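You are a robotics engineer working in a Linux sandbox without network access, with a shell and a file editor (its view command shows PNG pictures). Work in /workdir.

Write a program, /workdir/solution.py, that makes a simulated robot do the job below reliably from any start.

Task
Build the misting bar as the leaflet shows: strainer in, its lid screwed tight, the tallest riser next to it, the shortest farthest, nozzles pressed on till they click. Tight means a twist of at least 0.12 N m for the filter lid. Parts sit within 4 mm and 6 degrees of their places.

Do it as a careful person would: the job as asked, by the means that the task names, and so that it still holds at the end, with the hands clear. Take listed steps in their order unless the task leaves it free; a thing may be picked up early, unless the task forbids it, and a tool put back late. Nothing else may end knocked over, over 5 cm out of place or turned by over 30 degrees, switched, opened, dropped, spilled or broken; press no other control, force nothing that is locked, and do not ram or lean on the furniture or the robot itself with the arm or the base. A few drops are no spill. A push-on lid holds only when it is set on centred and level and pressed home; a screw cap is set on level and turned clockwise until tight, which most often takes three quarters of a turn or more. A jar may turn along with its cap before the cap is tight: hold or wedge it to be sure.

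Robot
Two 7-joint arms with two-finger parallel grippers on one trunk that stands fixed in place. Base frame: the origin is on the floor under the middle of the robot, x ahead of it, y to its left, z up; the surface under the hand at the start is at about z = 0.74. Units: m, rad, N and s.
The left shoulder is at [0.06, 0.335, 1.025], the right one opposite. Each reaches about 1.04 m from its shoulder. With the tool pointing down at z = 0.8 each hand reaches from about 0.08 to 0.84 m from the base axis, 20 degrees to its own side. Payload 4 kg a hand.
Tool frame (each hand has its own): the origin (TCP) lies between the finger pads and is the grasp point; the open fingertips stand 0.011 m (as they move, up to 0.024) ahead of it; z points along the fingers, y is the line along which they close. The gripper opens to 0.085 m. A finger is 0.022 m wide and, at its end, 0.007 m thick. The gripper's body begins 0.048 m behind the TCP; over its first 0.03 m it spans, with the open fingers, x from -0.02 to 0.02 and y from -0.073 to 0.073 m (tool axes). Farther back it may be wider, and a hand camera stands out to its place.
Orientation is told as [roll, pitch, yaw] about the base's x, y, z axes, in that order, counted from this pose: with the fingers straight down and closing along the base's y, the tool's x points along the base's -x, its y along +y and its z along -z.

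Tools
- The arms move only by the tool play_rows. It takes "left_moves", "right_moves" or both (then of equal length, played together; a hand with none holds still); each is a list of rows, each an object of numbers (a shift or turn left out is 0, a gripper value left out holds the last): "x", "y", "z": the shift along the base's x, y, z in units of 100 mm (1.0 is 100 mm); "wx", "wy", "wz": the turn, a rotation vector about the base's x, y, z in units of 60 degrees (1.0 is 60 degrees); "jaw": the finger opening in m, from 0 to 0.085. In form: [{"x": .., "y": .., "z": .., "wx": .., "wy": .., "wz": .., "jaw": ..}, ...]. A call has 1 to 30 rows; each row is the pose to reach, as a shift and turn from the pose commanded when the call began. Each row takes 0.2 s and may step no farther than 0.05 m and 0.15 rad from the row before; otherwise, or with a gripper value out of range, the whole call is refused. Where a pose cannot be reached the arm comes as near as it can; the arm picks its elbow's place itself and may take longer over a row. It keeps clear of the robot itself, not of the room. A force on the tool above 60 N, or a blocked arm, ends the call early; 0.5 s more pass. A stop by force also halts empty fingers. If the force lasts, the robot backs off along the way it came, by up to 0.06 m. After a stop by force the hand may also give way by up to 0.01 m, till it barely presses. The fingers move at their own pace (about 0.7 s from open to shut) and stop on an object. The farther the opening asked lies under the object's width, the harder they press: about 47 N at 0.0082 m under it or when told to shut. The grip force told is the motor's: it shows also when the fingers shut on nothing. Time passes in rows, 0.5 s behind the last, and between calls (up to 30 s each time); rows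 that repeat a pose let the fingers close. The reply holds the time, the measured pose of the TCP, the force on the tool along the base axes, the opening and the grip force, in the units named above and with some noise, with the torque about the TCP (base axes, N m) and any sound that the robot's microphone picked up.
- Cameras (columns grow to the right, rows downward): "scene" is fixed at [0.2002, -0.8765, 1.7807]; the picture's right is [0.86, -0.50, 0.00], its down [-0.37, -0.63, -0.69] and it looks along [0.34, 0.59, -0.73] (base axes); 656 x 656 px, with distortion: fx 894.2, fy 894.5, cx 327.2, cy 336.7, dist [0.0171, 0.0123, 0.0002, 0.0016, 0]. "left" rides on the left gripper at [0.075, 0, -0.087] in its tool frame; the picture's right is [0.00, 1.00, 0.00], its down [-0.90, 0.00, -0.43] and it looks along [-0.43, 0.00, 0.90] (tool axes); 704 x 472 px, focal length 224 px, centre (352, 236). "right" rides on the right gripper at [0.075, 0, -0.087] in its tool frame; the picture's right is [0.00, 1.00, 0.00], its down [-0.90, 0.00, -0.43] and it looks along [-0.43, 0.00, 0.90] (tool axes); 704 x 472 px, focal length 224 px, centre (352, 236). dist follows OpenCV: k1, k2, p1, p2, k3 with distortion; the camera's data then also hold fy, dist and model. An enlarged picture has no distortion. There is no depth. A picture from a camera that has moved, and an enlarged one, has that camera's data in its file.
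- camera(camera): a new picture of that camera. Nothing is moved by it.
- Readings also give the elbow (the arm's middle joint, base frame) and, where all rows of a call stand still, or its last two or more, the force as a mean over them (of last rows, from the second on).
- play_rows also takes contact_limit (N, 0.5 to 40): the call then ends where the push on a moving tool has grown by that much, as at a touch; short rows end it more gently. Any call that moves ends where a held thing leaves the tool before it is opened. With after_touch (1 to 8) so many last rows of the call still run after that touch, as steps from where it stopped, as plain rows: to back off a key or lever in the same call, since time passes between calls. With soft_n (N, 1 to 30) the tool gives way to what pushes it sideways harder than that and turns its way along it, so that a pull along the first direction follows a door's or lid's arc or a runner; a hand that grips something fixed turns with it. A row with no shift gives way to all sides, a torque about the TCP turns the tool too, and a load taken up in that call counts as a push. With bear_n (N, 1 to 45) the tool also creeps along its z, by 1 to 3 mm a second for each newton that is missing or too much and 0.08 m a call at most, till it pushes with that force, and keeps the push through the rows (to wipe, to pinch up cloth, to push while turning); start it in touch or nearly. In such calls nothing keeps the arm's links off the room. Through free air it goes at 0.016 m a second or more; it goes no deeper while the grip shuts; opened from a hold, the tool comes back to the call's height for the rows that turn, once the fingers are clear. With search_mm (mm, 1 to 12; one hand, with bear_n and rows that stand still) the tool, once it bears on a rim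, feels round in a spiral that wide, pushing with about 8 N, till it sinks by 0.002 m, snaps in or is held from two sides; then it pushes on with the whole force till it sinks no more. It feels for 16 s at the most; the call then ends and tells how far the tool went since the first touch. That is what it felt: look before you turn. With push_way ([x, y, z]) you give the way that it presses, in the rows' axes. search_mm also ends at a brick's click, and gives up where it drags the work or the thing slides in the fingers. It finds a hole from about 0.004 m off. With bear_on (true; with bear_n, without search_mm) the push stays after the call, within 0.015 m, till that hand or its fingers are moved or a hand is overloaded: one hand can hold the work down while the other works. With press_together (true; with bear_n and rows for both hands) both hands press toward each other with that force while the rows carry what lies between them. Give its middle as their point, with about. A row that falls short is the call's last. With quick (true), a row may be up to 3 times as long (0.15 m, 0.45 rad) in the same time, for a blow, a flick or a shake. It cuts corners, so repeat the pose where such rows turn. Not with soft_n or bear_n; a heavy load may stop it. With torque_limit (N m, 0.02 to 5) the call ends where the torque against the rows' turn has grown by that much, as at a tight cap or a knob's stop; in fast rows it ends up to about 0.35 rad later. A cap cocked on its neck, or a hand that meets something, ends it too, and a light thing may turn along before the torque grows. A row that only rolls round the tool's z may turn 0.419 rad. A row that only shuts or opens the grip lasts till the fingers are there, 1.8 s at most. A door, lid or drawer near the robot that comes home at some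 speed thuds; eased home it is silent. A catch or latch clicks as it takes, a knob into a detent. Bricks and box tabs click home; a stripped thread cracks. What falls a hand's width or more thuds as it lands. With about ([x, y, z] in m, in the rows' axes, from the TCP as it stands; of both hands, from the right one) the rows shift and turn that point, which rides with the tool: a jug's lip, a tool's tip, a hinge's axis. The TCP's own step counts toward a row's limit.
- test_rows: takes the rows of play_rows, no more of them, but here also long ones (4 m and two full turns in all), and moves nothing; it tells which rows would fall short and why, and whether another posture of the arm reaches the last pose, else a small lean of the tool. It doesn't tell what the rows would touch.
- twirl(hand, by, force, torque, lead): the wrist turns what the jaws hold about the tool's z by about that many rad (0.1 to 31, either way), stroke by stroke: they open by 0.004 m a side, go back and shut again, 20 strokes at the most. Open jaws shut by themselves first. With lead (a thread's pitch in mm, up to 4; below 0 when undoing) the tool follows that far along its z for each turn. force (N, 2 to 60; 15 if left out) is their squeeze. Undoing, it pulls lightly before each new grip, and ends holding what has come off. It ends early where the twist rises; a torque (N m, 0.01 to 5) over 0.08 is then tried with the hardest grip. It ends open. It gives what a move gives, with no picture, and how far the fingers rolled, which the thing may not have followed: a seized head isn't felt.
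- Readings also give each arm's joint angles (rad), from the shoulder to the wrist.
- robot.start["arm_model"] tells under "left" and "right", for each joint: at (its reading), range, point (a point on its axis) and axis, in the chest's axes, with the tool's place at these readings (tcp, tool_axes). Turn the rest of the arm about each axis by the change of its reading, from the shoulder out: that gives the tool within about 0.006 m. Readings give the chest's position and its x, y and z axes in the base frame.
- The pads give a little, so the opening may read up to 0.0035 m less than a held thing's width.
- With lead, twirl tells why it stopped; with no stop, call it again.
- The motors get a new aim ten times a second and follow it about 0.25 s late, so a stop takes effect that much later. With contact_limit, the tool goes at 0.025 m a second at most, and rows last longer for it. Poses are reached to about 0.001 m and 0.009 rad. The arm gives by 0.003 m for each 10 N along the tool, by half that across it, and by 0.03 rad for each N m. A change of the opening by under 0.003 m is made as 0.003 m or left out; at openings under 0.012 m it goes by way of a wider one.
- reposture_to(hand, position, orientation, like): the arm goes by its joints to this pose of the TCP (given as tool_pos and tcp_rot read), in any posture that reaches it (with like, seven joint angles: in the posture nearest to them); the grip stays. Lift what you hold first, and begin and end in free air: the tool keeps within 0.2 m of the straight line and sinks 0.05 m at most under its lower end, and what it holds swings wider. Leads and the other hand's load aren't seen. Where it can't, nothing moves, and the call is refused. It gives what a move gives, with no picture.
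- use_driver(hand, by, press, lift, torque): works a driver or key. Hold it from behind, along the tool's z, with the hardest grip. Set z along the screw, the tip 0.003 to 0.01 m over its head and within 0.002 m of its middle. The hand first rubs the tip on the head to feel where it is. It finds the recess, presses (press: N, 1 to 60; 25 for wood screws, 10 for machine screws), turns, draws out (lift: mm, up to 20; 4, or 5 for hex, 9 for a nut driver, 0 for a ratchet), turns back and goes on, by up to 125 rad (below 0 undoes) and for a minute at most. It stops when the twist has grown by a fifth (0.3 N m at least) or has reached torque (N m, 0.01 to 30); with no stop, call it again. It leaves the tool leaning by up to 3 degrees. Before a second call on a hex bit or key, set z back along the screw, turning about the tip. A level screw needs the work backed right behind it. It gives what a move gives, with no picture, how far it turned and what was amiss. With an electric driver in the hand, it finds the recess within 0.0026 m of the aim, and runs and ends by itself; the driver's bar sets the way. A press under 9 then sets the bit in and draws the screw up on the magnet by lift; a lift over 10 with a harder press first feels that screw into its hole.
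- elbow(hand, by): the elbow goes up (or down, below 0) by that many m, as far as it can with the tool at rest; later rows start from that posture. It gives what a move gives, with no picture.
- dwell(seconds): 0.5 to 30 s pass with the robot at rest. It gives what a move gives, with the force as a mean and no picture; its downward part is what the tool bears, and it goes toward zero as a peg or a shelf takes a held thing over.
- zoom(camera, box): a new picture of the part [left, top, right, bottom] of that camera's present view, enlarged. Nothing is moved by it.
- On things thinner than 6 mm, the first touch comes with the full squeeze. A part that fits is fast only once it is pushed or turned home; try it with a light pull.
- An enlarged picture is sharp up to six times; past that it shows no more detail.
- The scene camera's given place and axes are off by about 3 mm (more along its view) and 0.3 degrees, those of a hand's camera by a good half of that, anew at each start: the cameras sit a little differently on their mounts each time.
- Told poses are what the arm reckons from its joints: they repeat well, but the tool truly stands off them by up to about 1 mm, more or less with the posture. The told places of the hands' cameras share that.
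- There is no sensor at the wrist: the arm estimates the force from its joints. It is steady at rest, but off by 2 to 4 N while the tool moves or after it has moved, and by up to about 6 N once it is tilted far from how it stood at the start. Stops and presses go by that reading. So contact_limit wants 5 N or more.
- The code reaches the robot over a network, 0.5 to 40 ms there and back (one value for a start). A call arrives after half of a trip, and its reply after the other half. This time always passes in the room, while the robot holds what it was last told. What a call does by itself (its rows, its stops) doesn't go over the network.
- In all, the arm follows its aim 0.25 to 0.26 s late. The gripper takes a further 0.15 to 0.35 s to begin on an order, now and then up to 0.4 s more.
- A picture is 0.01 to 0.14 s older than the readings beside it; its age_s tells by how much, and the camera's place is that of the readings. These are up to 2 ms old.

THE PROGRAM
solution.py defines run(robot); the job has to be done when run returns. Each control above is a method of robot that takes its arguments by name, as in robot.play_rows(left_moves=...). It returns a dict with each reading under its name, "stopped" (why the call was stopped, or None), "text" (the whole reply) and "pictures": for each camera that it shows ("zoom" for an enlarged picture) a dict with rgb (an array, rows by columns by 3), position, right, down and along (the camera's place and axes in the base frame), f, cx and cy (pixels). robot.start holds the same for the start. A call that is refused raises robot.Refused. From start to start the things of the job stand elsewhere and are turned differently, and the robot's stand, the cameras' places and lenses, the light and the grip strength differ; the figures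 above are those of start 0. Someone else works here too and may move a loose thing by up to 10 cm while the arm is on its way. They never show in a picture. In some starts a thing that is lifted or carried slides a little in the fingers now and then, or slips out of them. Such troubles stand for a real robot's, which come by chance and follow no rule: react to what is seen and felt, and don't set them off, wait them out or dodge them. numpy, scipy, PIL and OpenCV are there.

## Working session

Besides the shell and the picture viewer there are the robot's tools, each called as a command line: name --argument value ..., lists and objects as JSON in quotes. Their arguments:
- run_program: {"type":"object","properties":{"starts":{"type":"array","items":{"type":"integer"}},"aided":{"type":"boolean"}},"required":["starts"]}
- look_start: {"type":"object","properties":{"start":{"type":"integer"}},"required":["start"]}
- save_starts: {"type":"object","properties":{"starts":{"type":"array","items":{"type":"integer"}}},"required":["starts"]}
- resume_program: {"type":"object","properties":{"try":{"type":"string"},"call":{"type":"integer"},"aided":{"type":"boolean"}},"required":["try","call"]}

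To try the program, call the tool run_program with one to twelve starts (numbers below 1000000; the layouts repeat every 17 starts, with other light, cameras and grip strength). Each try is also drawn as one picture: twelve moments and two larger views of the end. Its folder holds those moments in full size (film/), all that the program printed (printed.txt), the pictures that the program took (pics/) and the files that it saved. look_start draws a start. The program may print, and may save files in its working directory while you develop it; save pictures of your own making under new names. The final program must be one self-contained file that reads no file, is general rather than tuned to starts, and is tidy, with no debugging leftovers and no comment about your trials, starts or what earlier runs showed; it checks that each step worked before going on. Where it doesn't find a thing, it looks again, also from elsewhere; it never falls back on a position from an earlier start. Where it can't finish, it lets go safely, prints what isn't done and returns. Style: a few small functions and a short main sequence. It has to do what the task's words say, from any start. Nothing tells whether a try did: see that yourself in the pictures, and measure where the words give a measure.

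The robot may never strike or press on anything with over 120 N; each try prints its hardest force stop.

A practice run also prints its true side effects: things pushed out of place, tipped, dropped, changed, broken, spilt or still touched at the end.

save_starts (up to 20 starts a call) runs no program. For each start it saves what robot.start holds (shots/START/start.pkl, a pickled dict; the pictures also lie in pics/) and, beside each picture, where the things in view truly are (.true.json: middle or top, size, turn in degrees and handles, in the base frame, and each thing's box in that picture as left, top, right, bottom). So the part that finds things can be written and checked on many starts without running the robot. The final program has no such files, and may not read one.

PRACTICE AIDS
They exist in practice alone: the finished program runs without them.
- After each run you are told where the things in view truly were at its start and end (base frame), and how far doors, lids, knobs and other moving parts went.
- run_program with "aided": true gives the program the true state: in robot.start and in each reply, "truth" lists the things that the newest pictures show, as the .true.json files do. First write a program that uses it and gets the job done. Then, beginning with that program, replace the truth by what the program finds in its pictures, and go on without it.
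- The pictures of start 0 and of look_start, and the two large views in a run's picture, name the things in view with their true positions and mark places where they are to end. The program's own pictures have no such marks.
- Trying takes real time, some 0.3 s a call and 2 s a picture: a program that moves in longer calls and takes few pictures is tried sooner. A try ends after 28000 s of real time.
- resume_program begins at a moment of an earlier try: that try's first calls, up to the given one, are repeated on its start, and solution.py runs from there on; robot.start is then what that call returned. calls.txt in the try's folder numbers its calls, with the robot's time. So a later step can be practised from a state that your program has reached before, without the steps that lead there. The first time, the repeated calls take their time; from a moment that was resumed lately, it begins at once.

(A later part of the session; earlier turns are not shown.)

```bash
cd /workdir && cat src/a_head.py src/d_arm.py
```

```text
"""Builds the misting bar: strainer, filter lid, three risers and three nozzles."""
import heapq
from collections import Counter
from dataclasses import dataclass, replace
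from functools import cache, cached_property
from itertools import islice, product, takewhile

import cv2
import numpy as np
from scipy.spatial.transform import Rotation

MM = 1e-3
X, Y, Z = np.eye(3)
TABLE_Z, BOARD_Z, RACK_Z = 0.740, 0.752, 0.780


class Trouble(Exception):
    """A step did not go as planned."""


# ---------------------------------------------------------------- geometry

def unit(v):
    return v / np.maximum(np.linalg.norm(v, axis=-1, keepdims=True), 1e-12)


def turn(rotvec):
    return Rotation.from_rotvec(rotvec).as_matrix()


def angle(a, b):
    return np.arctan2(np.linalg.norm(np.cross(a, b)), a @ b)


def swing(a, b):
    """Rotation vector of the shortest turn that takes direction a to direction b."""
    return unit(np.cross(a, b) + 1e-9 * np.cross(a, [0.6, 0.7, 0.4])) * angle(a, b)


def around(count):
    return np.arange(count) * 2 * np.pi / count


@dataclass(frozen=True, eq=False)
class Pose:
    """A frame: its origin p and its axes, the columns of R."""
    p: np.ndarray
    R: np.ndarray

    def __matmul__(self, other):
        return Pose(self.place(other.p), self.R @ other.R)

    def __add__(self, shift):
        return Pose(self.p + shift, self.R)

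    def place(self, points):
        return self.p + np.asarray(points) @ self.R.T

    def local(self, points):
        return (points - self.p) @ self.R

    def inverse(self):
        return Pose(-self.p @ self.R, self.R.T)


@dataclass(frozen=True, eq=False)
class Solid:
    """A box about a frame's origin, or with two half sizes a cylinder along its z."""
    frame: Pose
    half: tuple

    def distance(self, points):
        local = self.frame.local(points)
        if len(self.half) == 2:
            local = np.stack([np.hypot(local[..., 0], local[..., 1]), local[..., 2]], -1)
        beyond = abs(local) - self.half
        return np.linalg.norm(beyond.clip(0), axis=-1) + beyond.max(-1).clip(None, 0)


def block(frame, low, high):
    return Solid(Pose(frame.place(np.add(low, high) / 2), frame.R), tuple(np.subtract(high, low) / 2))


def clearance(points, solids):
    return min((solid.distance(points).min() for solid in solids), default=np.inf)


@dataclass(frozen=True, eq=False)
class Shape:
    """A body of revolution: its section as (radius, height over the foot) in mm."""
    name: str
    section: tuple
    crown: float = 1.0      # how much of its top shows when it stands in a socket
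    grips: tuple = ()       # heights at which to take it
    jaw: float = 0.0        # the opening asked for to hold it
    bands: tuple = ()       # (colour, from height, to height in mm, weight), the most telling one first

    @cached_property
    def corners(self):
        return np.array(self.section) * MM

    @cached_property
    def radius(self):
        return self.corners[:, 0].max()

    @cached_property
    def length(self):
        return self.corners[:, 1].max()

    @cached_property
    def raster(self):
        """The inside of the section in cells of 0.1 mm, with an empty border."""
        cells = np.zeros((round(self.length * 1e4) + 3, round(self.radius * 1e4) + 3), np.uint8)
        cv2.fillPoly(cells, [np.round(self.corners * 1e4 + [0, 1]).astype(np.int32)], 1)
        return cv2.erode(cells, np.ones((3, 3), np.uint8))

    def contains(self, points):
        row = np.clip(points[..., 2] * 1e4 + 1.5, 0, self.raster.shape[0] - 1)
        col = np.clip(np.hypot(points[..., 0], points[..., 1]) * 1e4 + 0.5, 0, self.raster.shape[1] - 1)
        return self.raster[row.astype(int), col.astype(int)] > 0


def riser(name, length):
    section = ((0, 0), (7.45, 0), (7.45, 22.6), (7.45, 23.4), (7.45, length - 12), (5, length - 12), (5, length - 2),
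               (3.5, length), (0, length))
    return Shape(name, section, crown=0.03, grips=((length - 30) * MM, 0.05))


RISERS = riser("tall riser", 142), riser("medium riser", 112), riser("short riser", 82)
STRAINER = Shape("strainer", ((0, 0), (12.5, 0), (14.4, 2), (14.4, 8), (13.8, 8.2), (13.8, 37.8), (14.4, 38),
                              (14.4, 50), (12.5, 52), (0, 52)), crown=0.012, grips=(0.047,), jaw=0.023,
                 bands=(("red", 38, 52, 1), ("grey", 8.2, 37.8, 0.3), ("red", 0, 8, 1)))
LID = Shape("filter lid", ((0, 20), (21, 20), (21, 0), (25.3, 0), (25.2, 33.6), (0, 33.6)),
            grips=(0.018,), jaw=0.045, bands=(("lid", 0, 34, 1),))
NOZZLE = Shape("nozzle", ((0, 12), (5.3, 12), (5.3, 0), (9.95, 0), (9.95, 17.9), (5.8, 23), (4.1, 23.1), (4.1, 26.9),
                          (0, 28)), grips=(0.009, 0.012), bands=(("blue", 0, 23, 1), ("brass", 23.1, 28, 3)))
BOWL = Shape("bowl", ((15.1, 0), (20.1, 0), (20.1, 38), (15.1, 38)), crown=0.002)
PORT = Shape("port", ((7.7, 0), (11.7, 0), (11.7, 19.5), (11.7, 23.5), (7.7, 23.5)), crown=0.0045)


@dataclass(frozen=True, eq=False)
class Seat:
    """The place of one part in the finished bar."""
    name: str
    shape: Shape
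    host: Shape         # what the part goes into or onto; its foot is at SOCKET_Z
    y: float            # along the manifold, from its middle
    rim: float          # the part starts to go in this high over the host's foot
    depth: float        # and then goes this far
    force: float        # under at most this push
    entered: float = 3.2 * MM       # felt deeper than this, it is in the opening and not on the rim


SOCKET_Z, BOWL_Y, PORT_YS = 0.789, 0.0935, (0.0135, -0.0515, -0.1165)
STRAINER_SEAT = Seat("strainer in the bowl", STRAINER, BOWL, BOWL_Y, BOWL.length, BOWL.length, 0)
LID_SEAT = Seat("lid on the bowl", LID, STRAINER, BOWL_Y, BOWL.length, 0.007, 0)
RISER_SEATS = [Seat(f"{r.name} in its port", r, PORT, y, PORT.length, PORT.length, 12) for r, y in zip(RISERS, PORT_YS)]
NOZZLE_SEATS = [Seat(f"nozzle on the {r.name}", NOZZLE, r, y, r.length, 0.012, 28, 1.8 * MM)
                for r, y in zip(RISERS, PORT_YS)]
SEATS = [STRAINER_SEAT, LID_SEAT, *RISER_SEATS, *NOZZLE_SEATS]


@dataclass(frozen=True, eq=False)
class Part:
    """A shape in its place. The lowest `hidden` metres of it are out of sight."""
    shape: Shape
    foot: np.ndarray
    axis: np.ndarray
    hidden: float = -1.0
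    score: float = 0.0

    def at(self, height):
        return self.foot + height * self.axis

    @property
    def middle(self):
        """The middle of what is in sight."""
        return self.at((max(self.hidden, 0) + self.shape.length) / 2)

    @cached_property
    def frame(self):
        return Pose(self.foot, turn(swing(Z, self.axis)))

    @cached_property
    def solid(self):
        return Solid(self.frame + self.axis * self.shape.length / 2, (self.shape.radius, self.shape.length / 2))

    def moved(self, pose):
        return replace(self, foot=pose.place(self.foot), axis=pose.R @ self.axis)

    def shifted(self, shift):
        return replace(self, foot=self.foot + shift)

    def turned(self, rotation, pivot):
        return self.moved(Pose(pivot - rotation @ pivot, rotation))

    def surface(self, low=0.0, high=1.0):
        """Points round the corners of its section, between two heights."""
        corners = self.shape.corners[abs(2 * self.shape.corners[:, 1] - low - high) < high - low + 1e-5]
        r, z, a = np.broadcast_arrays(*corners.T[..., None], around(20))
        return self.frame.place(np.stack([r * np.cos(a), r * np.sin(a), z], -1).reshape(-1, 3))


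# ---------------------------------------------------------------- the arms

DOWNWARD = np.diag([-1.0, 1.0, -1.0])           # the tool's axes at roll, pitch and yaw 0
OVERVIEW = turn(-0.26 * Y) @ turn(np.pi * Z) @ DOWNWARD     # the camera looks straight down
LEVEL = turn(-1.55 * Y) @ turn(np.pi * Z) @ DOWNWARD        # the fingers point ahead, the camera is on top
UPRIGHT_JOINTS, LEVEL_JOINTS = [0.3, 0.3, 0.3, 1.55, 0, 1.07, 0], [0.2, 0.9, 0, 2.2, 0, -1.5, 0]    # the elbow is high
WRIST, REACH = 0.31, 0.733      # from the TCP to the wrist, and at most from there to the shoulder


def fingertip(gap):
    """How far ahead of the TCP the fingertips stand at this opening."""
    return np.sqrt(0.057 ** 2 - (gap / 2 - 0.0055) ** 2) - 0.0327


@cache
def hand_points(gap_mm):
    """Points on the hand, its camera and the wrist, in the tool frame."""
    h, t = gap_mm / 2, fingertip(gap_mm * MM) / MM
    boxes = [((-11, h, t - 37), (11, h + 7, t), 4), ((-7.5, h + 7, t - 40), (7.5, h + 13, t - 6), 5),
             ((-13.5, h, t - 55), (13.5, h + 30, t - 40), 8), ((-18, h, t - 72), (18, min(h + 42, 73), t - 55), 10),
             ((-20, 0, -95), (20, 73, -48), 11), ((-62, 0, -122), (-35, 15, -80), 11),
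             ((60, 0, -115), (100, 16, -80), 11), ((38, 0, -162), (80, 47, -136), 14),
             ((-38, 0, -340), (38, 38, -95), 14)]
    points = np.array([point for low, high, step in boxes
                       for point in product(*(np.linspace(a, b, int((b - a) / step) + 2) for a, b in zip(low, high)))
                       if point[0] in (low[0], high[0]) or point[1] == high[1] or point[2] in (low[2], high[2])])
    return np.vstack([points, points * [1, -1, 1]]) * MM


def glide(start, end, step=0.04, far_way=False):
    """Poses along a straight line, no farther apart than rows may be, the wrist rolling the near or the far way."""
    lean = swing(start.R[:, 2], end.R[:, 2])
    roll = Rotation.from_matrix((turn(lean) @ start.R).T @ end.R).as_rotvec()[2]
    roll -= far_way * np.copysign(2 * np.pi, roll)
    count = int(max(np.linalg.norm(end.p - start.p) / step, np.hypot(np.linalg.norm(lean), roll) / 0.12)) + 1
    return [Pose(start.p + u * (end.p - start.p), turn(u * lean) @ start.R @ turn(u * roll * Z))
            for u in np.arange(1, count + 1) / count]


def backed(pose, distance):
    return pose + -distance * pose.R[:, 2]


def near(a, b, distance, rotation):
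    return np.linalg.norm(a.p - b.p) < distance and Rotation.from_matrix(a.R.T @ b.R).magnitude() < rotation


def is_level(pose):
    return pose.R[2, 2] > -0.55


class Arm:
    def __init__(self, robot, side, readings):
        self.robot, self.side, self.readings = robot, side, readings
        self.sign = 1 if side == "left" else -1
        self.shoulder = np.array([0.06, 0.335 * self.sign, 1.025])
        self.held = None        # the part in the hand, in the tool frame
        self.aim = None         # the commanded pose, while something keeps the tool from reaching it
        self.range_factor = 1   # the held part's distance from the camera as felt, over that as seen
        self.unloaded = 0       # the upward force that is read with nothing touched
        self.clicked = False
        picture = self.look()
        self.mount = self.pose.inverse() @ Pose(picture.eye, picture.axes.T)
        self.focal, self.size = picture.f, np.array(picture.rgb.shape[1::-1])

    def reading(self, name):
        return np.array(self.readings[f"{self.side}_{name}"])

    @property
    def pose(self):
        return Pose(self.reading("tool_pos"), Rotation.from_euler("xyz", self.reading("tcp_rot")).as_matrix() @ DOWNWARD)

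    @property
    def eye(self):
        return self.pose.place(self.mount.p)

    @property
    def load(self):
        """The part in the hand, in the base frame."""
        return self.held and self.held.moved(self.pose)

    def look(self):
        return Picture(self.robot.camera(camera=self.side)["pictures"][self.side])

    def zoom(self, parts, past_load=False):
        """An enlarged picture round these parts."""
        points = np.vstack([part.surface(part.hidden) for part in parts])
        local = (self.pose @ self.mount).local(points)
        depth = local[:, 2:].clip(0.02)
        where, margin = self.focal * local[:, :2] / depth + self.size / 2, self.focal * 0.012 / depth.mean()
        low, high = (where.min(0) - margin).clip(0, self.size), (where.max(0) + margin).clip(0, self.size)
        half = np.maximum((high - low) / 2, 40)
        middle = ((low + high) / 2).clip(half, self.size - half)
        box = np.round([*(middle - half), *(middle + half)]).astype(int).tolist()
        return Picture(self.robot.zoom(camera=self.side, box=box)["pictures"]["zoom"], past_load and self.load or None)

    def act(self, control, **arguments):
        """Runs a control that moves the robot, and returns why it stopped, if it did."""
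        try:
            reply = getattr(self.robot, control)(**arguments)
        except self.robot.Refused as refusal:
            raise Trouble(f"{control} was refused: {refusal}") from refusal
        self.readings.update(reply)
        self.clicked |= any(sound in str(reply.get("heard")) for sound in ("snap", "click"))
        return reply["stopped"]

    def rows(self, path):
        """The path as rows. Their turns run on past half a turn."""
        start, rows, last = self.aim or self.pose, [], np.zeros(3)
        for pose in path:
            rotvec = Rotation.from_matrix(pose.R @ start.R.T).as_rotvec()
            last = min(rotvec, rotvec - 2 * np.pi * unit(rotvec), key=lambda r: np.linalg.norm(r - last))
            values = np.r_[(pose.p - start.p) / 0.1, last / (np.pi / 3)].tolist()
            rows.append(dict(zip(("x", "y", "z", "wx", "wy", "wz"), values)))
        return {f"{self.side}_moves": rows}

    def can_follow(self, path):
        samples = [path[i] for i in np.linspace(0, len(path) - 1, min(len(path), 30)).round().astype(int)]
        try:
            return "fall short" not in self.robot.test_rows(**self.rows(samples))["text"]
        except self.robot.Refused:
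            return False

    def play(self, path, touching=False, **options):
        stopped = self.act("play_rows", **self.rows(path), **options)
        self.aim = path[-1]
        if stopped or not touching and (near(self.pose, self.aim, 2 * MM, 0.025) or self.can_follow(path[-1:])):
            self.aim = None
        if "blocked" in str(stopped):
            raise Trouble(f"the {self.side} arm is blocked")
        return stopped

    def follow(self, path):
        path = (glide(self.aim, self.pose) if self.aim else []) + path
        for first in range(0, len(path), 20):
            if stopped := self.play(path[first:first + 20]):
                raise Trouble(f"the {self.side} arm stopped: {stopped}")
        if not near(self.pose, path[-1], 0.01, 0.08):
            raise Trouble(f"the {self.side} arm fell short")

    def reposture(self, goal):
        """Goes by the joints to a pose high over the table, ending with the elbow up and the wrist unwound.

        Where the arm finds no such way, it goes part of the way by rows and tries from there.
        """
        if self.pose.p[2] < 0.99:
            self.move(Pose(np.r_[self.pose.p[:2] - 0.03 * X[:2], 1.0], self.pose.R))
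        for _ in range(4):
            try:
                stopped = self.act("reposture_to", hand=self.side, position=goal.p.tolist(),
                                   orientation=Rotation.from_matrix(goal.R @ DOWNWARD).as_euler("xyz").tolist(),
                                   like=LEVEL_JOINTS if is_level(goal) else UPRIGHT_JOINTS)
            except Trouble:
                ways = [glide(self.pose, goal, far_way=far_way) for far_way in (False, True)]
                path = next(filter(self.can_follow, ways), ways[0])
                self.follow(path[:len(path) // 2 + 1])
                continue
            self.aim = None
            if stopped:
                raise Trouble(f"the {self.side} arm stopped: {stopped}")
            return
        self.move(goal)

    def move(self, goal, step=0.03):
        self.follow(glide(self.pose, goal, step))

    def feel(self, goal, step):
        """Moves toward the goal till it touches something, and returns how far short it is."""
        path = glide(self.pose, goal, max(step, np.linalg.norm(goal.p - self.pose.p) / 29))
        self.unloaded, self.clicked = self.reading("wrist_force")[2], False
        self.play(path, touching=True, contact_limit=8)
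        return np.linalg.norm(goal.p - self.pose.p)

    def push_down(self, force, farthest):
        """Steps down till something clicks, the push has reached the force, or the tool has gone that far.

        The arm bends under the push, so each step also steers the tool back onto its line.
        """
        line, lowest = self.pose, self.pose.p[2] - farthest
        while not self.clicked and self.reading("wrist_force")[2] - self.unloaded < force and self.pose.p[2] > lowest:
            aim, bend = self.aim or self.pose, Rotation.from_matrix(line.R @ self.pose.R.T).as_rotvec()
            step = Pose(aim.p + (line.p - self.pose.p) * [0.8, 0.8, 0] - 2 * MM * Z, turn(0.8 * bend) @ aim.R)
            if aim.p[2] < lowest - 0.03 or self.play([step], touching=True):
                break

    def ease_off(self):
        if self.aim:
            self.move(self.pose)

    def set_jaw(self, opening):
        self.act("play_rows", **{f"{self.side}_moves": [{"jaw": float(min(opening, 0.085))}]})

    def holds(self):
        """Whether the part that was taken is still between the fingers."""
        return bool(self.held and self.reading("grasp_force") > 5
                    and self.reading("finger_gap") > max(self.held.shape.jaw + MM, 4 * MM))

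    def within_reach(self, pose):
        """The pose, drawn toward the shoulder on its level as far as the arm's length asks."""
        x, y, z = backed(pose, WRIST).p - self.shoulder
        excess = np.hypot(x, y) - np.sqrt(max((REACH - 0.008) ** 2 - z ** 2, 0.01))
        return pose + -max(excess, 0) * unit(np.array([x, y, 0]))

    def strain(self, pose):
        """How awkward a pose is: near the end of the arm's reach, or with the wrist rolled far.

        A hand that leans swings its elbow out, and on the left there is a wall.
        """
        wrist = backed(pose, WRIST).p - self.shoulder
        reach, easy = np.linalg.norm(wrist), (unit(wrist * [1, 1, 0]) + Z) @ pose.R
        if reach > REACH or (self.side == "left" and pose.R[2, 2] > -0.8 and wrist[1] > -0.15):
            return np.inf
        return (max(reach - 0.65, 0.42 - reach, 0) / 0.07) ** 2 + (np.arctan2(easy[1], easy[0]) / 2.2) ** 4
```

```bash
cd /workdir && cat src/f_job.py
```

```text
# ---------------------------------------------------------------- the job

VIEWS = [(0.55, 0.26), (0.58, 0.42), (0.6, 0.08), (0.38, 0.3)]      # x and y to the arm's own side
OFFSETS = [0 * X] + [turn(np.radians(way) * Z) @ X * size * MM for size, ways in (       # tried in turn to get a part in
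    (1.1, (0, 180, 120, 300, 60, 240)), (2.1, (90, 270, 30, 210, 150, 330))) for way in ways]
TRIES = 8
TORQUE = 0.3


class Job:
    def __init__(self, robot):
        readings = dict(robot.start)
        self.left, self.right = self.arms = Arm(robot, "left", readings), Arm(robot, "right", readings)
        self.bench = None
        self.begun = set()      # the seats that a part has been brought to
        self.fast = set()       # and those where it was made fast
        self.tries = Counter()  # how often the work on a seat has been taken up before

    def other(self, arm):
        return self.right if arm is self.left else self.left

    def travel(self, arm, goal, then=()):
        """Takes a clear path to the goal, if there is one from which the arm can go on through the further poses."""
        path = self.bench and route(arm, goal, self.bench.solids(), then)
        if path:
            arm.follow(path)
        return bool(path)

    def set_posture(self, arm, level):
        """Turns the hand level or upright. Rows would swing the elbow down to the table, so this goes by the joints."""
        if level != is_level(arm.pose):
            if level:
                self.go_high(arm, *VIEWS[0])
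                arm.reposture(Pose(np.array([0.64, 0.26 * arm.sign, 1.05]), LEVEL))
            else:
                self.travel(arm, Pose(np.array([0.64, 0.26 * arm.sign, 1.05]), LEVEL))
                arm.reposture(Pose(np.array([0.55, 0.26 * arm.sign, 1.05]), OVERVIEW))

    def approach(self, arm, options):
        """Goes to the first pose of the best ranked list of poses that the arm can follow, and returns that list."""
        for _, poses in islice(options, CHOICES):
            self.set_posture(arm, is_level(poses[0]))
            if self.travel(arm, poses[0], poses[1:]):
                return poses
        return None

    def go_high(self, arm, x, y):
        """Brings the hand to a place high over the table, its camera looking down."""
        self.set_posture(arm, level=False)
        goal = Pose(np.array([x, y * arm.sign, 1.05]), OVERVIEW)
        there = near(arm.pose, goal, 0.005, 0.03) or self.travel(arm, goal)
        if not there or abs(arm.reading("joint angles") - UPRIGHT_JOINTS)[2:].max() > 1.5:
            arm.reposture(goal)

    def park(self, arm):
        self.go_high(arm, 0.38, 0.42)

    def look_round(self):
        for arm in self.arms:
            self.go_high(arm, *VIEWS[0])
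        self.bench = Bench([arm.look() for arm in self.arms])
        self.bench.survey(self.right, [seat.shape for seat in SEATS])

    def view_from(self, arm, x, y):
        self.park(self.other(arm))
        self.go_high(arm, x, y)
        if arm.reading("finger_gap") < 0.08:
            arm.set_jaw(0.085)

    def watchers(self, seat):
        """Both arms, the one on the seat's side first."""
        return self.arms if self.bench.socket(seat.y)[1] > self.bench.board.p[1] + 0.05 else self.arms[::-1]

    def search(self, seat):
        """Looks from one place after another till a part for the seat is found. Returns the arm that sees it."""
        wanted = [seat.shape] + [s.shape for s in SEATS if s is not seat and s not in self.bench.filled]
        first = self.tries[seat] // 2 % len(VIEWS)
        for arm, view in product(self.watchers(seat), VIEWS[first:] + VIEWS[:first]):
            self.view_from(arm, *view)
            self.bench.survey(arm, wanted, strict=self.tries[seat] < 2)
            if self.bench.having(seat.shape):
                return arm
        raise Trouble(f"no {seat.shape.name} is in sight")

    def take(self, arm, grasp, path):
        """Goes to the grasp, looks again, and lifts the part. Returns False if the part lies otherwise than planned."""
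        self.park(self.other(arm))
        arm.follow(path)
        arm.set_jaw(grasp.opening)
        planned, part = grasp.part, self.bench.look_again(arm, grasp.part)
        self.bench.loose.remove(planned)
        if part.score < FOUND:
            raise Trouble(f"the {part.shape.name} is no longer where it was")
        self.bench.loose.append(part)
        rotation = turn(swing(planned.axis, part.axis))
        pose = Pose(part.middle + rotation @ (grasp.pose.p - planned.middle), rotation @ grasp.pose.R)
        waypoints = grasp_waypoints(replace(grasp, pose=pose))
        if (np.linalg.norm(part.middle - planned.middle) > 0.009 or angle(part.axis, planned.axis) > 0.12
                or not arm.can_follow(waypoints)):
            return False
        arm.move(backed(pose, 0.045))
        if arm.feel(pose, 4 * MM) < 3 * MM:
            arm.set_jaw(part.shape.jaw)
            arm.held, arm.range_factor = part.moved(arm.pose.inverse()), 1
        if not (arm.holds() and 2 * part.shape.radius - 4 * MM < arm.reading("finger_gap") < grasp.width + 4 * MM):
            arm.held = None
            self.bench.failed_grasps.append(pose)
            arm.set_jaw(grasp.opening)
            arm.move(waypoints[0])
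            raise Trouble(f"the fingers missed the {part.shape.name}")
        self.bench.loose.remove(part)
        arm.move(arm.pose + 0.035 * Z, 0.008)
        return True

    def fetch(self, seat):
        """Returns the arm that holds a part for the seat. A part that lies awkwardly is first put down in the open."""
        seer, margins = self.search(seat), (2.5 * MM, MM)
        for _ in range(TRIES):
            for margin, direct, arm in product(margins, (True, False), (seer, self.other(seer))):
                grasp, path = plan_grasp(arm, self.bench, {
                    part: list(seating_grips(arm, part, seat, self.bench) if direct else shifting_grips(part))
                    for part in self.bench.having(seat.shape)}, margin)
                if grasp:
                    break
            else:
                raise Trouble(f"no hand can get at the {seat.shape.name}")
            if self.take(arm, grasp, path):
                if direct:
                    return arm
                self.set_down(arm)
                seer, margins = self.search(seat), (MM,)
        raise Trouble(f"the {seat.shape.name} could not be taken")

    def set_down(self, arm):
        """Puts what the hand holds on the table in front of the board, handy for the next grasp, and lets go."""
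        held, solids, gap = arm.held, self.bench.solids(), arm.reading("finger_gap") + 0.014
        level = held.axis if held.axis[2] < -0.7 else unit(held.axis * held.axis[2] - Z)
        options = []
        for (up, cost), y, yaw in product(((level, 0), (-Z, 3)), (0.26, 0.2, 0.32, 0.14), around(24)):
            spot = np.array([self.bench.board.p[0] - 0.16 - held.shape.length / 2, y * arm.sign, TABLE_Z])
            rotation = turn(yaw * Z) @ turn(swing(up, Z))
            pose = Pose(spot - rotation @ held.middle * [1, 1, 0] - (held.surface() @ up).min() * Z, rotation)
            taken = clearance(spot, [part.solid for part in self.bench.loose]) < 0.05 + held.shape.length / 2
            cost += arm.strain(pose) + 5 * taken - X @ rotation @ held.axis
            options.append((cost, [pose + 0.04 * Z, pose]))
        poses = self.approach(arm, best_first(options, lambda way: crowding([way[1] + 4 * MM * Z], gap, solids)))
        if not poses:
            raise Trouble(f"there is no way to put the {held.shape.name} down")
        arm.feel(poses[1] + -3 * MM * Z, 2 * MM)
        arm.ease_off()
        self.let_go(arm)

    def let_go(self, arm):
        arm.set_jaw(arm.reading("finger_gap") + 0.011)
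        self.bench.released[arm.held.shape], arm.held = arm.load.middle, None
        arm.move(backed(arm.pose, 0.05), 0.01)

    def measure_held(self, arm):
        """Finds how the part really sits between the fingers."""
        if not arm.holds():
            raise Trouble(f"the {arm.held.shape.name} has slipped out")
        pose, load = arm.pose, replace(arm.load, hidden=-1.0)
        pivot = pose.place([0, 0, 0.012])
        step = min(0.15, 4 * MM / np.linalg.norm(load.foot - pivot))
        guesses = [load.turned(turn(k * step * pose.R[:, 1]), pivot) for k in (0, 1, -1, 2, -2, 3, -3, 4, -4)]
        if load.shape.bands:
            found = locate(guesses, arm.zoom(guesses), FREE, trust=0.2)
        else:
            guesses = [guess.shifted(slide * MM * guess.axis).turned(turn(lean * np.cross(pose.R[:, 1], guess.axis)), pivot)
                       for guess, slide, lean in product(guesses, sorted(range(-20, 9, 4), key=abs), (0, 0.03, -0.03))]
            found = locate(guesses, arm.zoom(guesses), FREE, trust=0.02, reach=2.5 * MM)
        if found.score < FOUND - 0.1:
            raise Trouble(f"the {load.shape.name} cannot be made out in the hand")
        held = found.shifted((arm.range_factor - 1) * (found.foot - arm.eye)).moved(pose.inverse())
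        arm.held = held.turned(turn(swing(held.axis, unit(held.axis * [1, 0, 1]))), held.foot)

    def present(self, arm, seat):
        """Carries the part over its seat. Returns the hand's heading and a picture of the host taken on the way."""
        poses = self.approach(arm, rank_seatings(arm, arm.held, seat, self.bench, self.bench.solids()))
        if not poses:
            raise Trouble(f"there is no way to bring the {seat.shape.name} to its seat")
        self.measure_held(arm)
        return heading_of(poses[0]), arm.zoom([self.bench.host(seat)], past_load=True)

    def lower(self, arm, seat, point, heading):
        """Lowers the part's foot through a point till it touches, and returns how far past the point that is."""
        arm.move(upright_over(arm.held, point + 0.02 * Z, heading), 0.01)
        arm.move(arm.pose + (point + 6 * MM * Z - arm.load.foot), 0.005)
        arm.push_down(4, arm.feel(arm.pose + (point - (seat.depth + 4 * MM) * Z - arm.load.foot), 2 * MM))
        return point[2] - arm.load.foot[2]

    def gauge(self, arm, seat, rim, heading):
        """Rests the part's wall lightly on its host, which tells how far from the camera it really is."""
        depth = self.lower(arm, seat, rim + 5 * MM * turn(heading * Z) @ X, heading)
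        if abs(depth) > 7 * MM:
            raise Trouble(f"the {seat.host.name} is not where it seems to be")
        arm.range_factor *= (arm.eye[2] - rim[2]) / (arm.eye[2] - arm.load.foot[2])

    def push_in(self, arm, seat, rim):
        """Pushes a part home that has entered its seat, and tells whether it may be let go."""
        arm.push_down(seat.force, arm.load.foot[2] - rim[2] + seat.depth + 5 * MM)
        arm.ease_off()
        if seat.shape is not NOZZLE:
            return rim[2] - arm.load.foot[2] > seat.depth / 2
        if not arm.clicked:
            self.measure_held(arm)
        return angle(arm.load.axis, Z) < 0.1

    def insert(self, arm, seat):
        """Lines the part up with its host by sight and lowers it in. Returns the host as it was seen."""
        heading, first_look = self.present(arm, seat)
        host = locate([self.bench.host(seat)], first_look, UPRIGHT)
        if host.score < FOUND - 0.1:
            raise Trouble(f"the {seat.host.name} is not where it was")
        for count, offset in enumerate([None] * (seat.shape is NOZZLE) + OFFSETS):
            arm.move(upright_over(arm.held, host.at(seat.rim) + HOVER * Z, heading))
            if count % 3 == 0:
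                both = fit(host, [first_look, arm.zoom([host], past_load=True)], (0.02, 0.02, 4 * MM, 0.005), 3 * MM)
                host = both if both.score > host.score - 0.15 else host
            self.measure_held(arm)
            rim = host.at(seat.rim)
            if offset is None:
                self.gauge(arm, seat, rim, heading)
            elif (self.lower(arm, seat, rim + turn(heading * Z) @ offset, heading) > seat.entered
                  and self.push_in(arm, seat, rim)):
                return host
            arm.move(arm.pose + (rim[2] + 0.015 - arm.load.foot[2]) * Z, 0.008)
        raise Trouble(f"the {seat.shape.name} does not go in")

    def install(self, seat):
        """Puts a part in its seat, and tells whether it clicked."""
        arm = self.fetch(seat)
        self.begun.add(seat)
        self.fast.discard(seat)
        host = self.insert(arm, seat)
        self.bench.filled.add(seat)
        self.let_go(arm)
        if not self.bench.sits(arm, seat, host):
            raise Trouble(f"the {seat.shape.name} is not to be seen in its seat")
        return arm.clicked

    def press(self, point, force, arms):
        """Presses down on a point with the tips or the side of shut fingers, and stays there.

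        Returns the arm that does it, and how high over the point it has stopped.
        """
        solids = self.bench.solids()
        spots = (DOWNWARD, [0, 0, fingertip(0)]), (LEVEL, [-0.011, 0, 0.014])
        poses = [Pose(point - turn(yaw * Z) @ axes @ spot, turn(yaw * Z) @ axes)
                 for axes, spot in spots for yaw in around(24)]
        for arm in arms:
            self.park(self.other(arm))
            options = [(arm.strain(pose + 0.02 * Z) + angle(pose.R[:, 2], arm.pose.R[:, 2]), [pose + 0.025 * Z, pose])
                       for pose in poses]
            if way := self.approach(arm, best_first(options, lambda way: crowding([way[1] + 7 * MM * Z], 0, solids))):
                arm.set_jaw(0)
                arm.push_down(force, arm.feel(way[1] + -8 * MM * Z, 2 * MM))
                return arm, arm.pose.p[2] - way[1].p[2]
        raise Trouble("no hand can press there")

    def click_on(self, seat):
        """Presses a nozzle home with a finger."""
        tip = self.bench.seated(seat).at(NOZZLE.length)
        arm, short = self.press(tip, 50, sorted(self.arms, key=lambda a: np.linalg.norm(a.pose.p - tip)))
        arm.move(arm.pose + 0.025 * Z, 0.008)
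        if not arm.clicked and abs(short) > 2 * MM:
            raise Trouble(f"the {seat.name} has not clicked")

    def tighten(self):
        """The right hand holds the manifold down while the left one screws the lid on."""
        bench, arm = self.bench, self.left
        self.press(bench.socket(PORT_YS[-1]) + PORT.length * Z, 15, [self.right])
        lid = bench.seated(LID_SEAT)
        arm.set_jaw(0.07)
        poses = [side_grip(lid, LID.grips[0], 0, roll) for roll in around(24)]
        way = self.approach(arm, [(0, [backed(pose, 0.045), pose]) for pose in sorted(poses, key=arm.strain)])
        if not way:
            raise Trouble("there is no way to the lid")
        before = locate([lid], arm.zoom([lid]), STANDING)
        if before.score < FOUND:
            raise Trouble("the lid is not where it was")
        pose = way[1] + (before.middle - lid.middle) * [1, 1, 0]
        arm.move(backed(pose, 0.04))
        if arm.feel(pose, 4 * MM) > 3 * MM:
            raise Trouble("the fingers do not get round the lid")
        arm.ease_off()
        for _ in range(4):
            if stopped := arm.act("twirl", hand=arm.side, by=25, force=25, torque=TORQUE, lead=3):
                break
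        arm.move(arm.pose + 0.045 * Z)
        self.right.move(self.right.pose + 0.03 * Z)
        guesses = [before.shifted(-sunk * MM * Z) for sunk in (8, 4, 0)]
        after = locate(guesses, arm.zoom(guesses), STANDING)
        bench.screwed += before.middle[2] - after.middle[2]
        if "torque asked for" not in str(stopped) or bench.screwed < 4 * MM:
            raise Trouble(f"the lid is not tight: {stopped}")

    def complete(self, seat):
        clicked = seat not in self.bench.filled and self.install(seat)
        if seat.shape is LID:
            self.tighten()
        elif seat.shape is NOZZLE and not clicked:
            self.click_on(seat)
        self.fast.add(seat)

    def inspect(self):
        """Looks from above which of the parts that were brought are in their seats. One on top vouches for its host."""
        bench, seen = self.bench, set()
        bench.filled = set(self.begun)
        for arm in self.arms[::-1]:
            if seen != self.begun:
                self.view_from(arm, *VIEWS[0])
                bench.find_manifold([arm.look()])
            for seat in reversed(SEATS):
                if seat in self.begun - seen and (any(top.host is seat.shape for top in seen) or bench.sits(arm, seat)):
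                    seen.add(seat)
        bench.filled = seen

    def free_hands(self):
        for arm in self.arms:
            if arm.holds():
                self.set_down(arm)
            elif arm.held:
                self.let_go(arm)

    def attempt(self, step):
        for _ in range(TRIES):
            try:
                self.free_hands()
                return step()
            except Trouble as trouble:
                print(f"Trying again: {trouble}")
        raise Trouble(f"{TRIES} tries have failed")

    def missing(self):
        return [seat for seat in SEATS if seat not in self.fast or seat not in self.bench.filled]

    def build(self):
        """Works on the first seat that is not done. After trouble, and at the end, it looks over what is built."""
        while self.missing():
            seat = self.missing()[0]
            if self.tries[seat] == TRIES:
                raise Trouble(f"{TRIES} tries have failed")
            try:
                self.complete(seat)
            except Trouble as trouble:
                print(f"Trying again: {trouble}")
            self.tries[seat] += 1
            if seat in self.missing() or not self.missing():
                self.attempt(self.inspect)

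    def clear_hands(self):
        for arm in self.arms:
            self.park(arm)


def run(robot):
    job = Job(robot)
    try:
        job.attempt(job.look_round)
        job.build()
    except Trouble as trouble:
        print(f"Giving up: {trouble}")
    try:
        job.attempt(job.clear_hands)
    except Trouble:
        print("The hands could not be cleared")
    missing = [seat.name for seat in job.missing()]
    print("Not done: " + ", ".join(missing) if missing else "The misting bar is built.")
```

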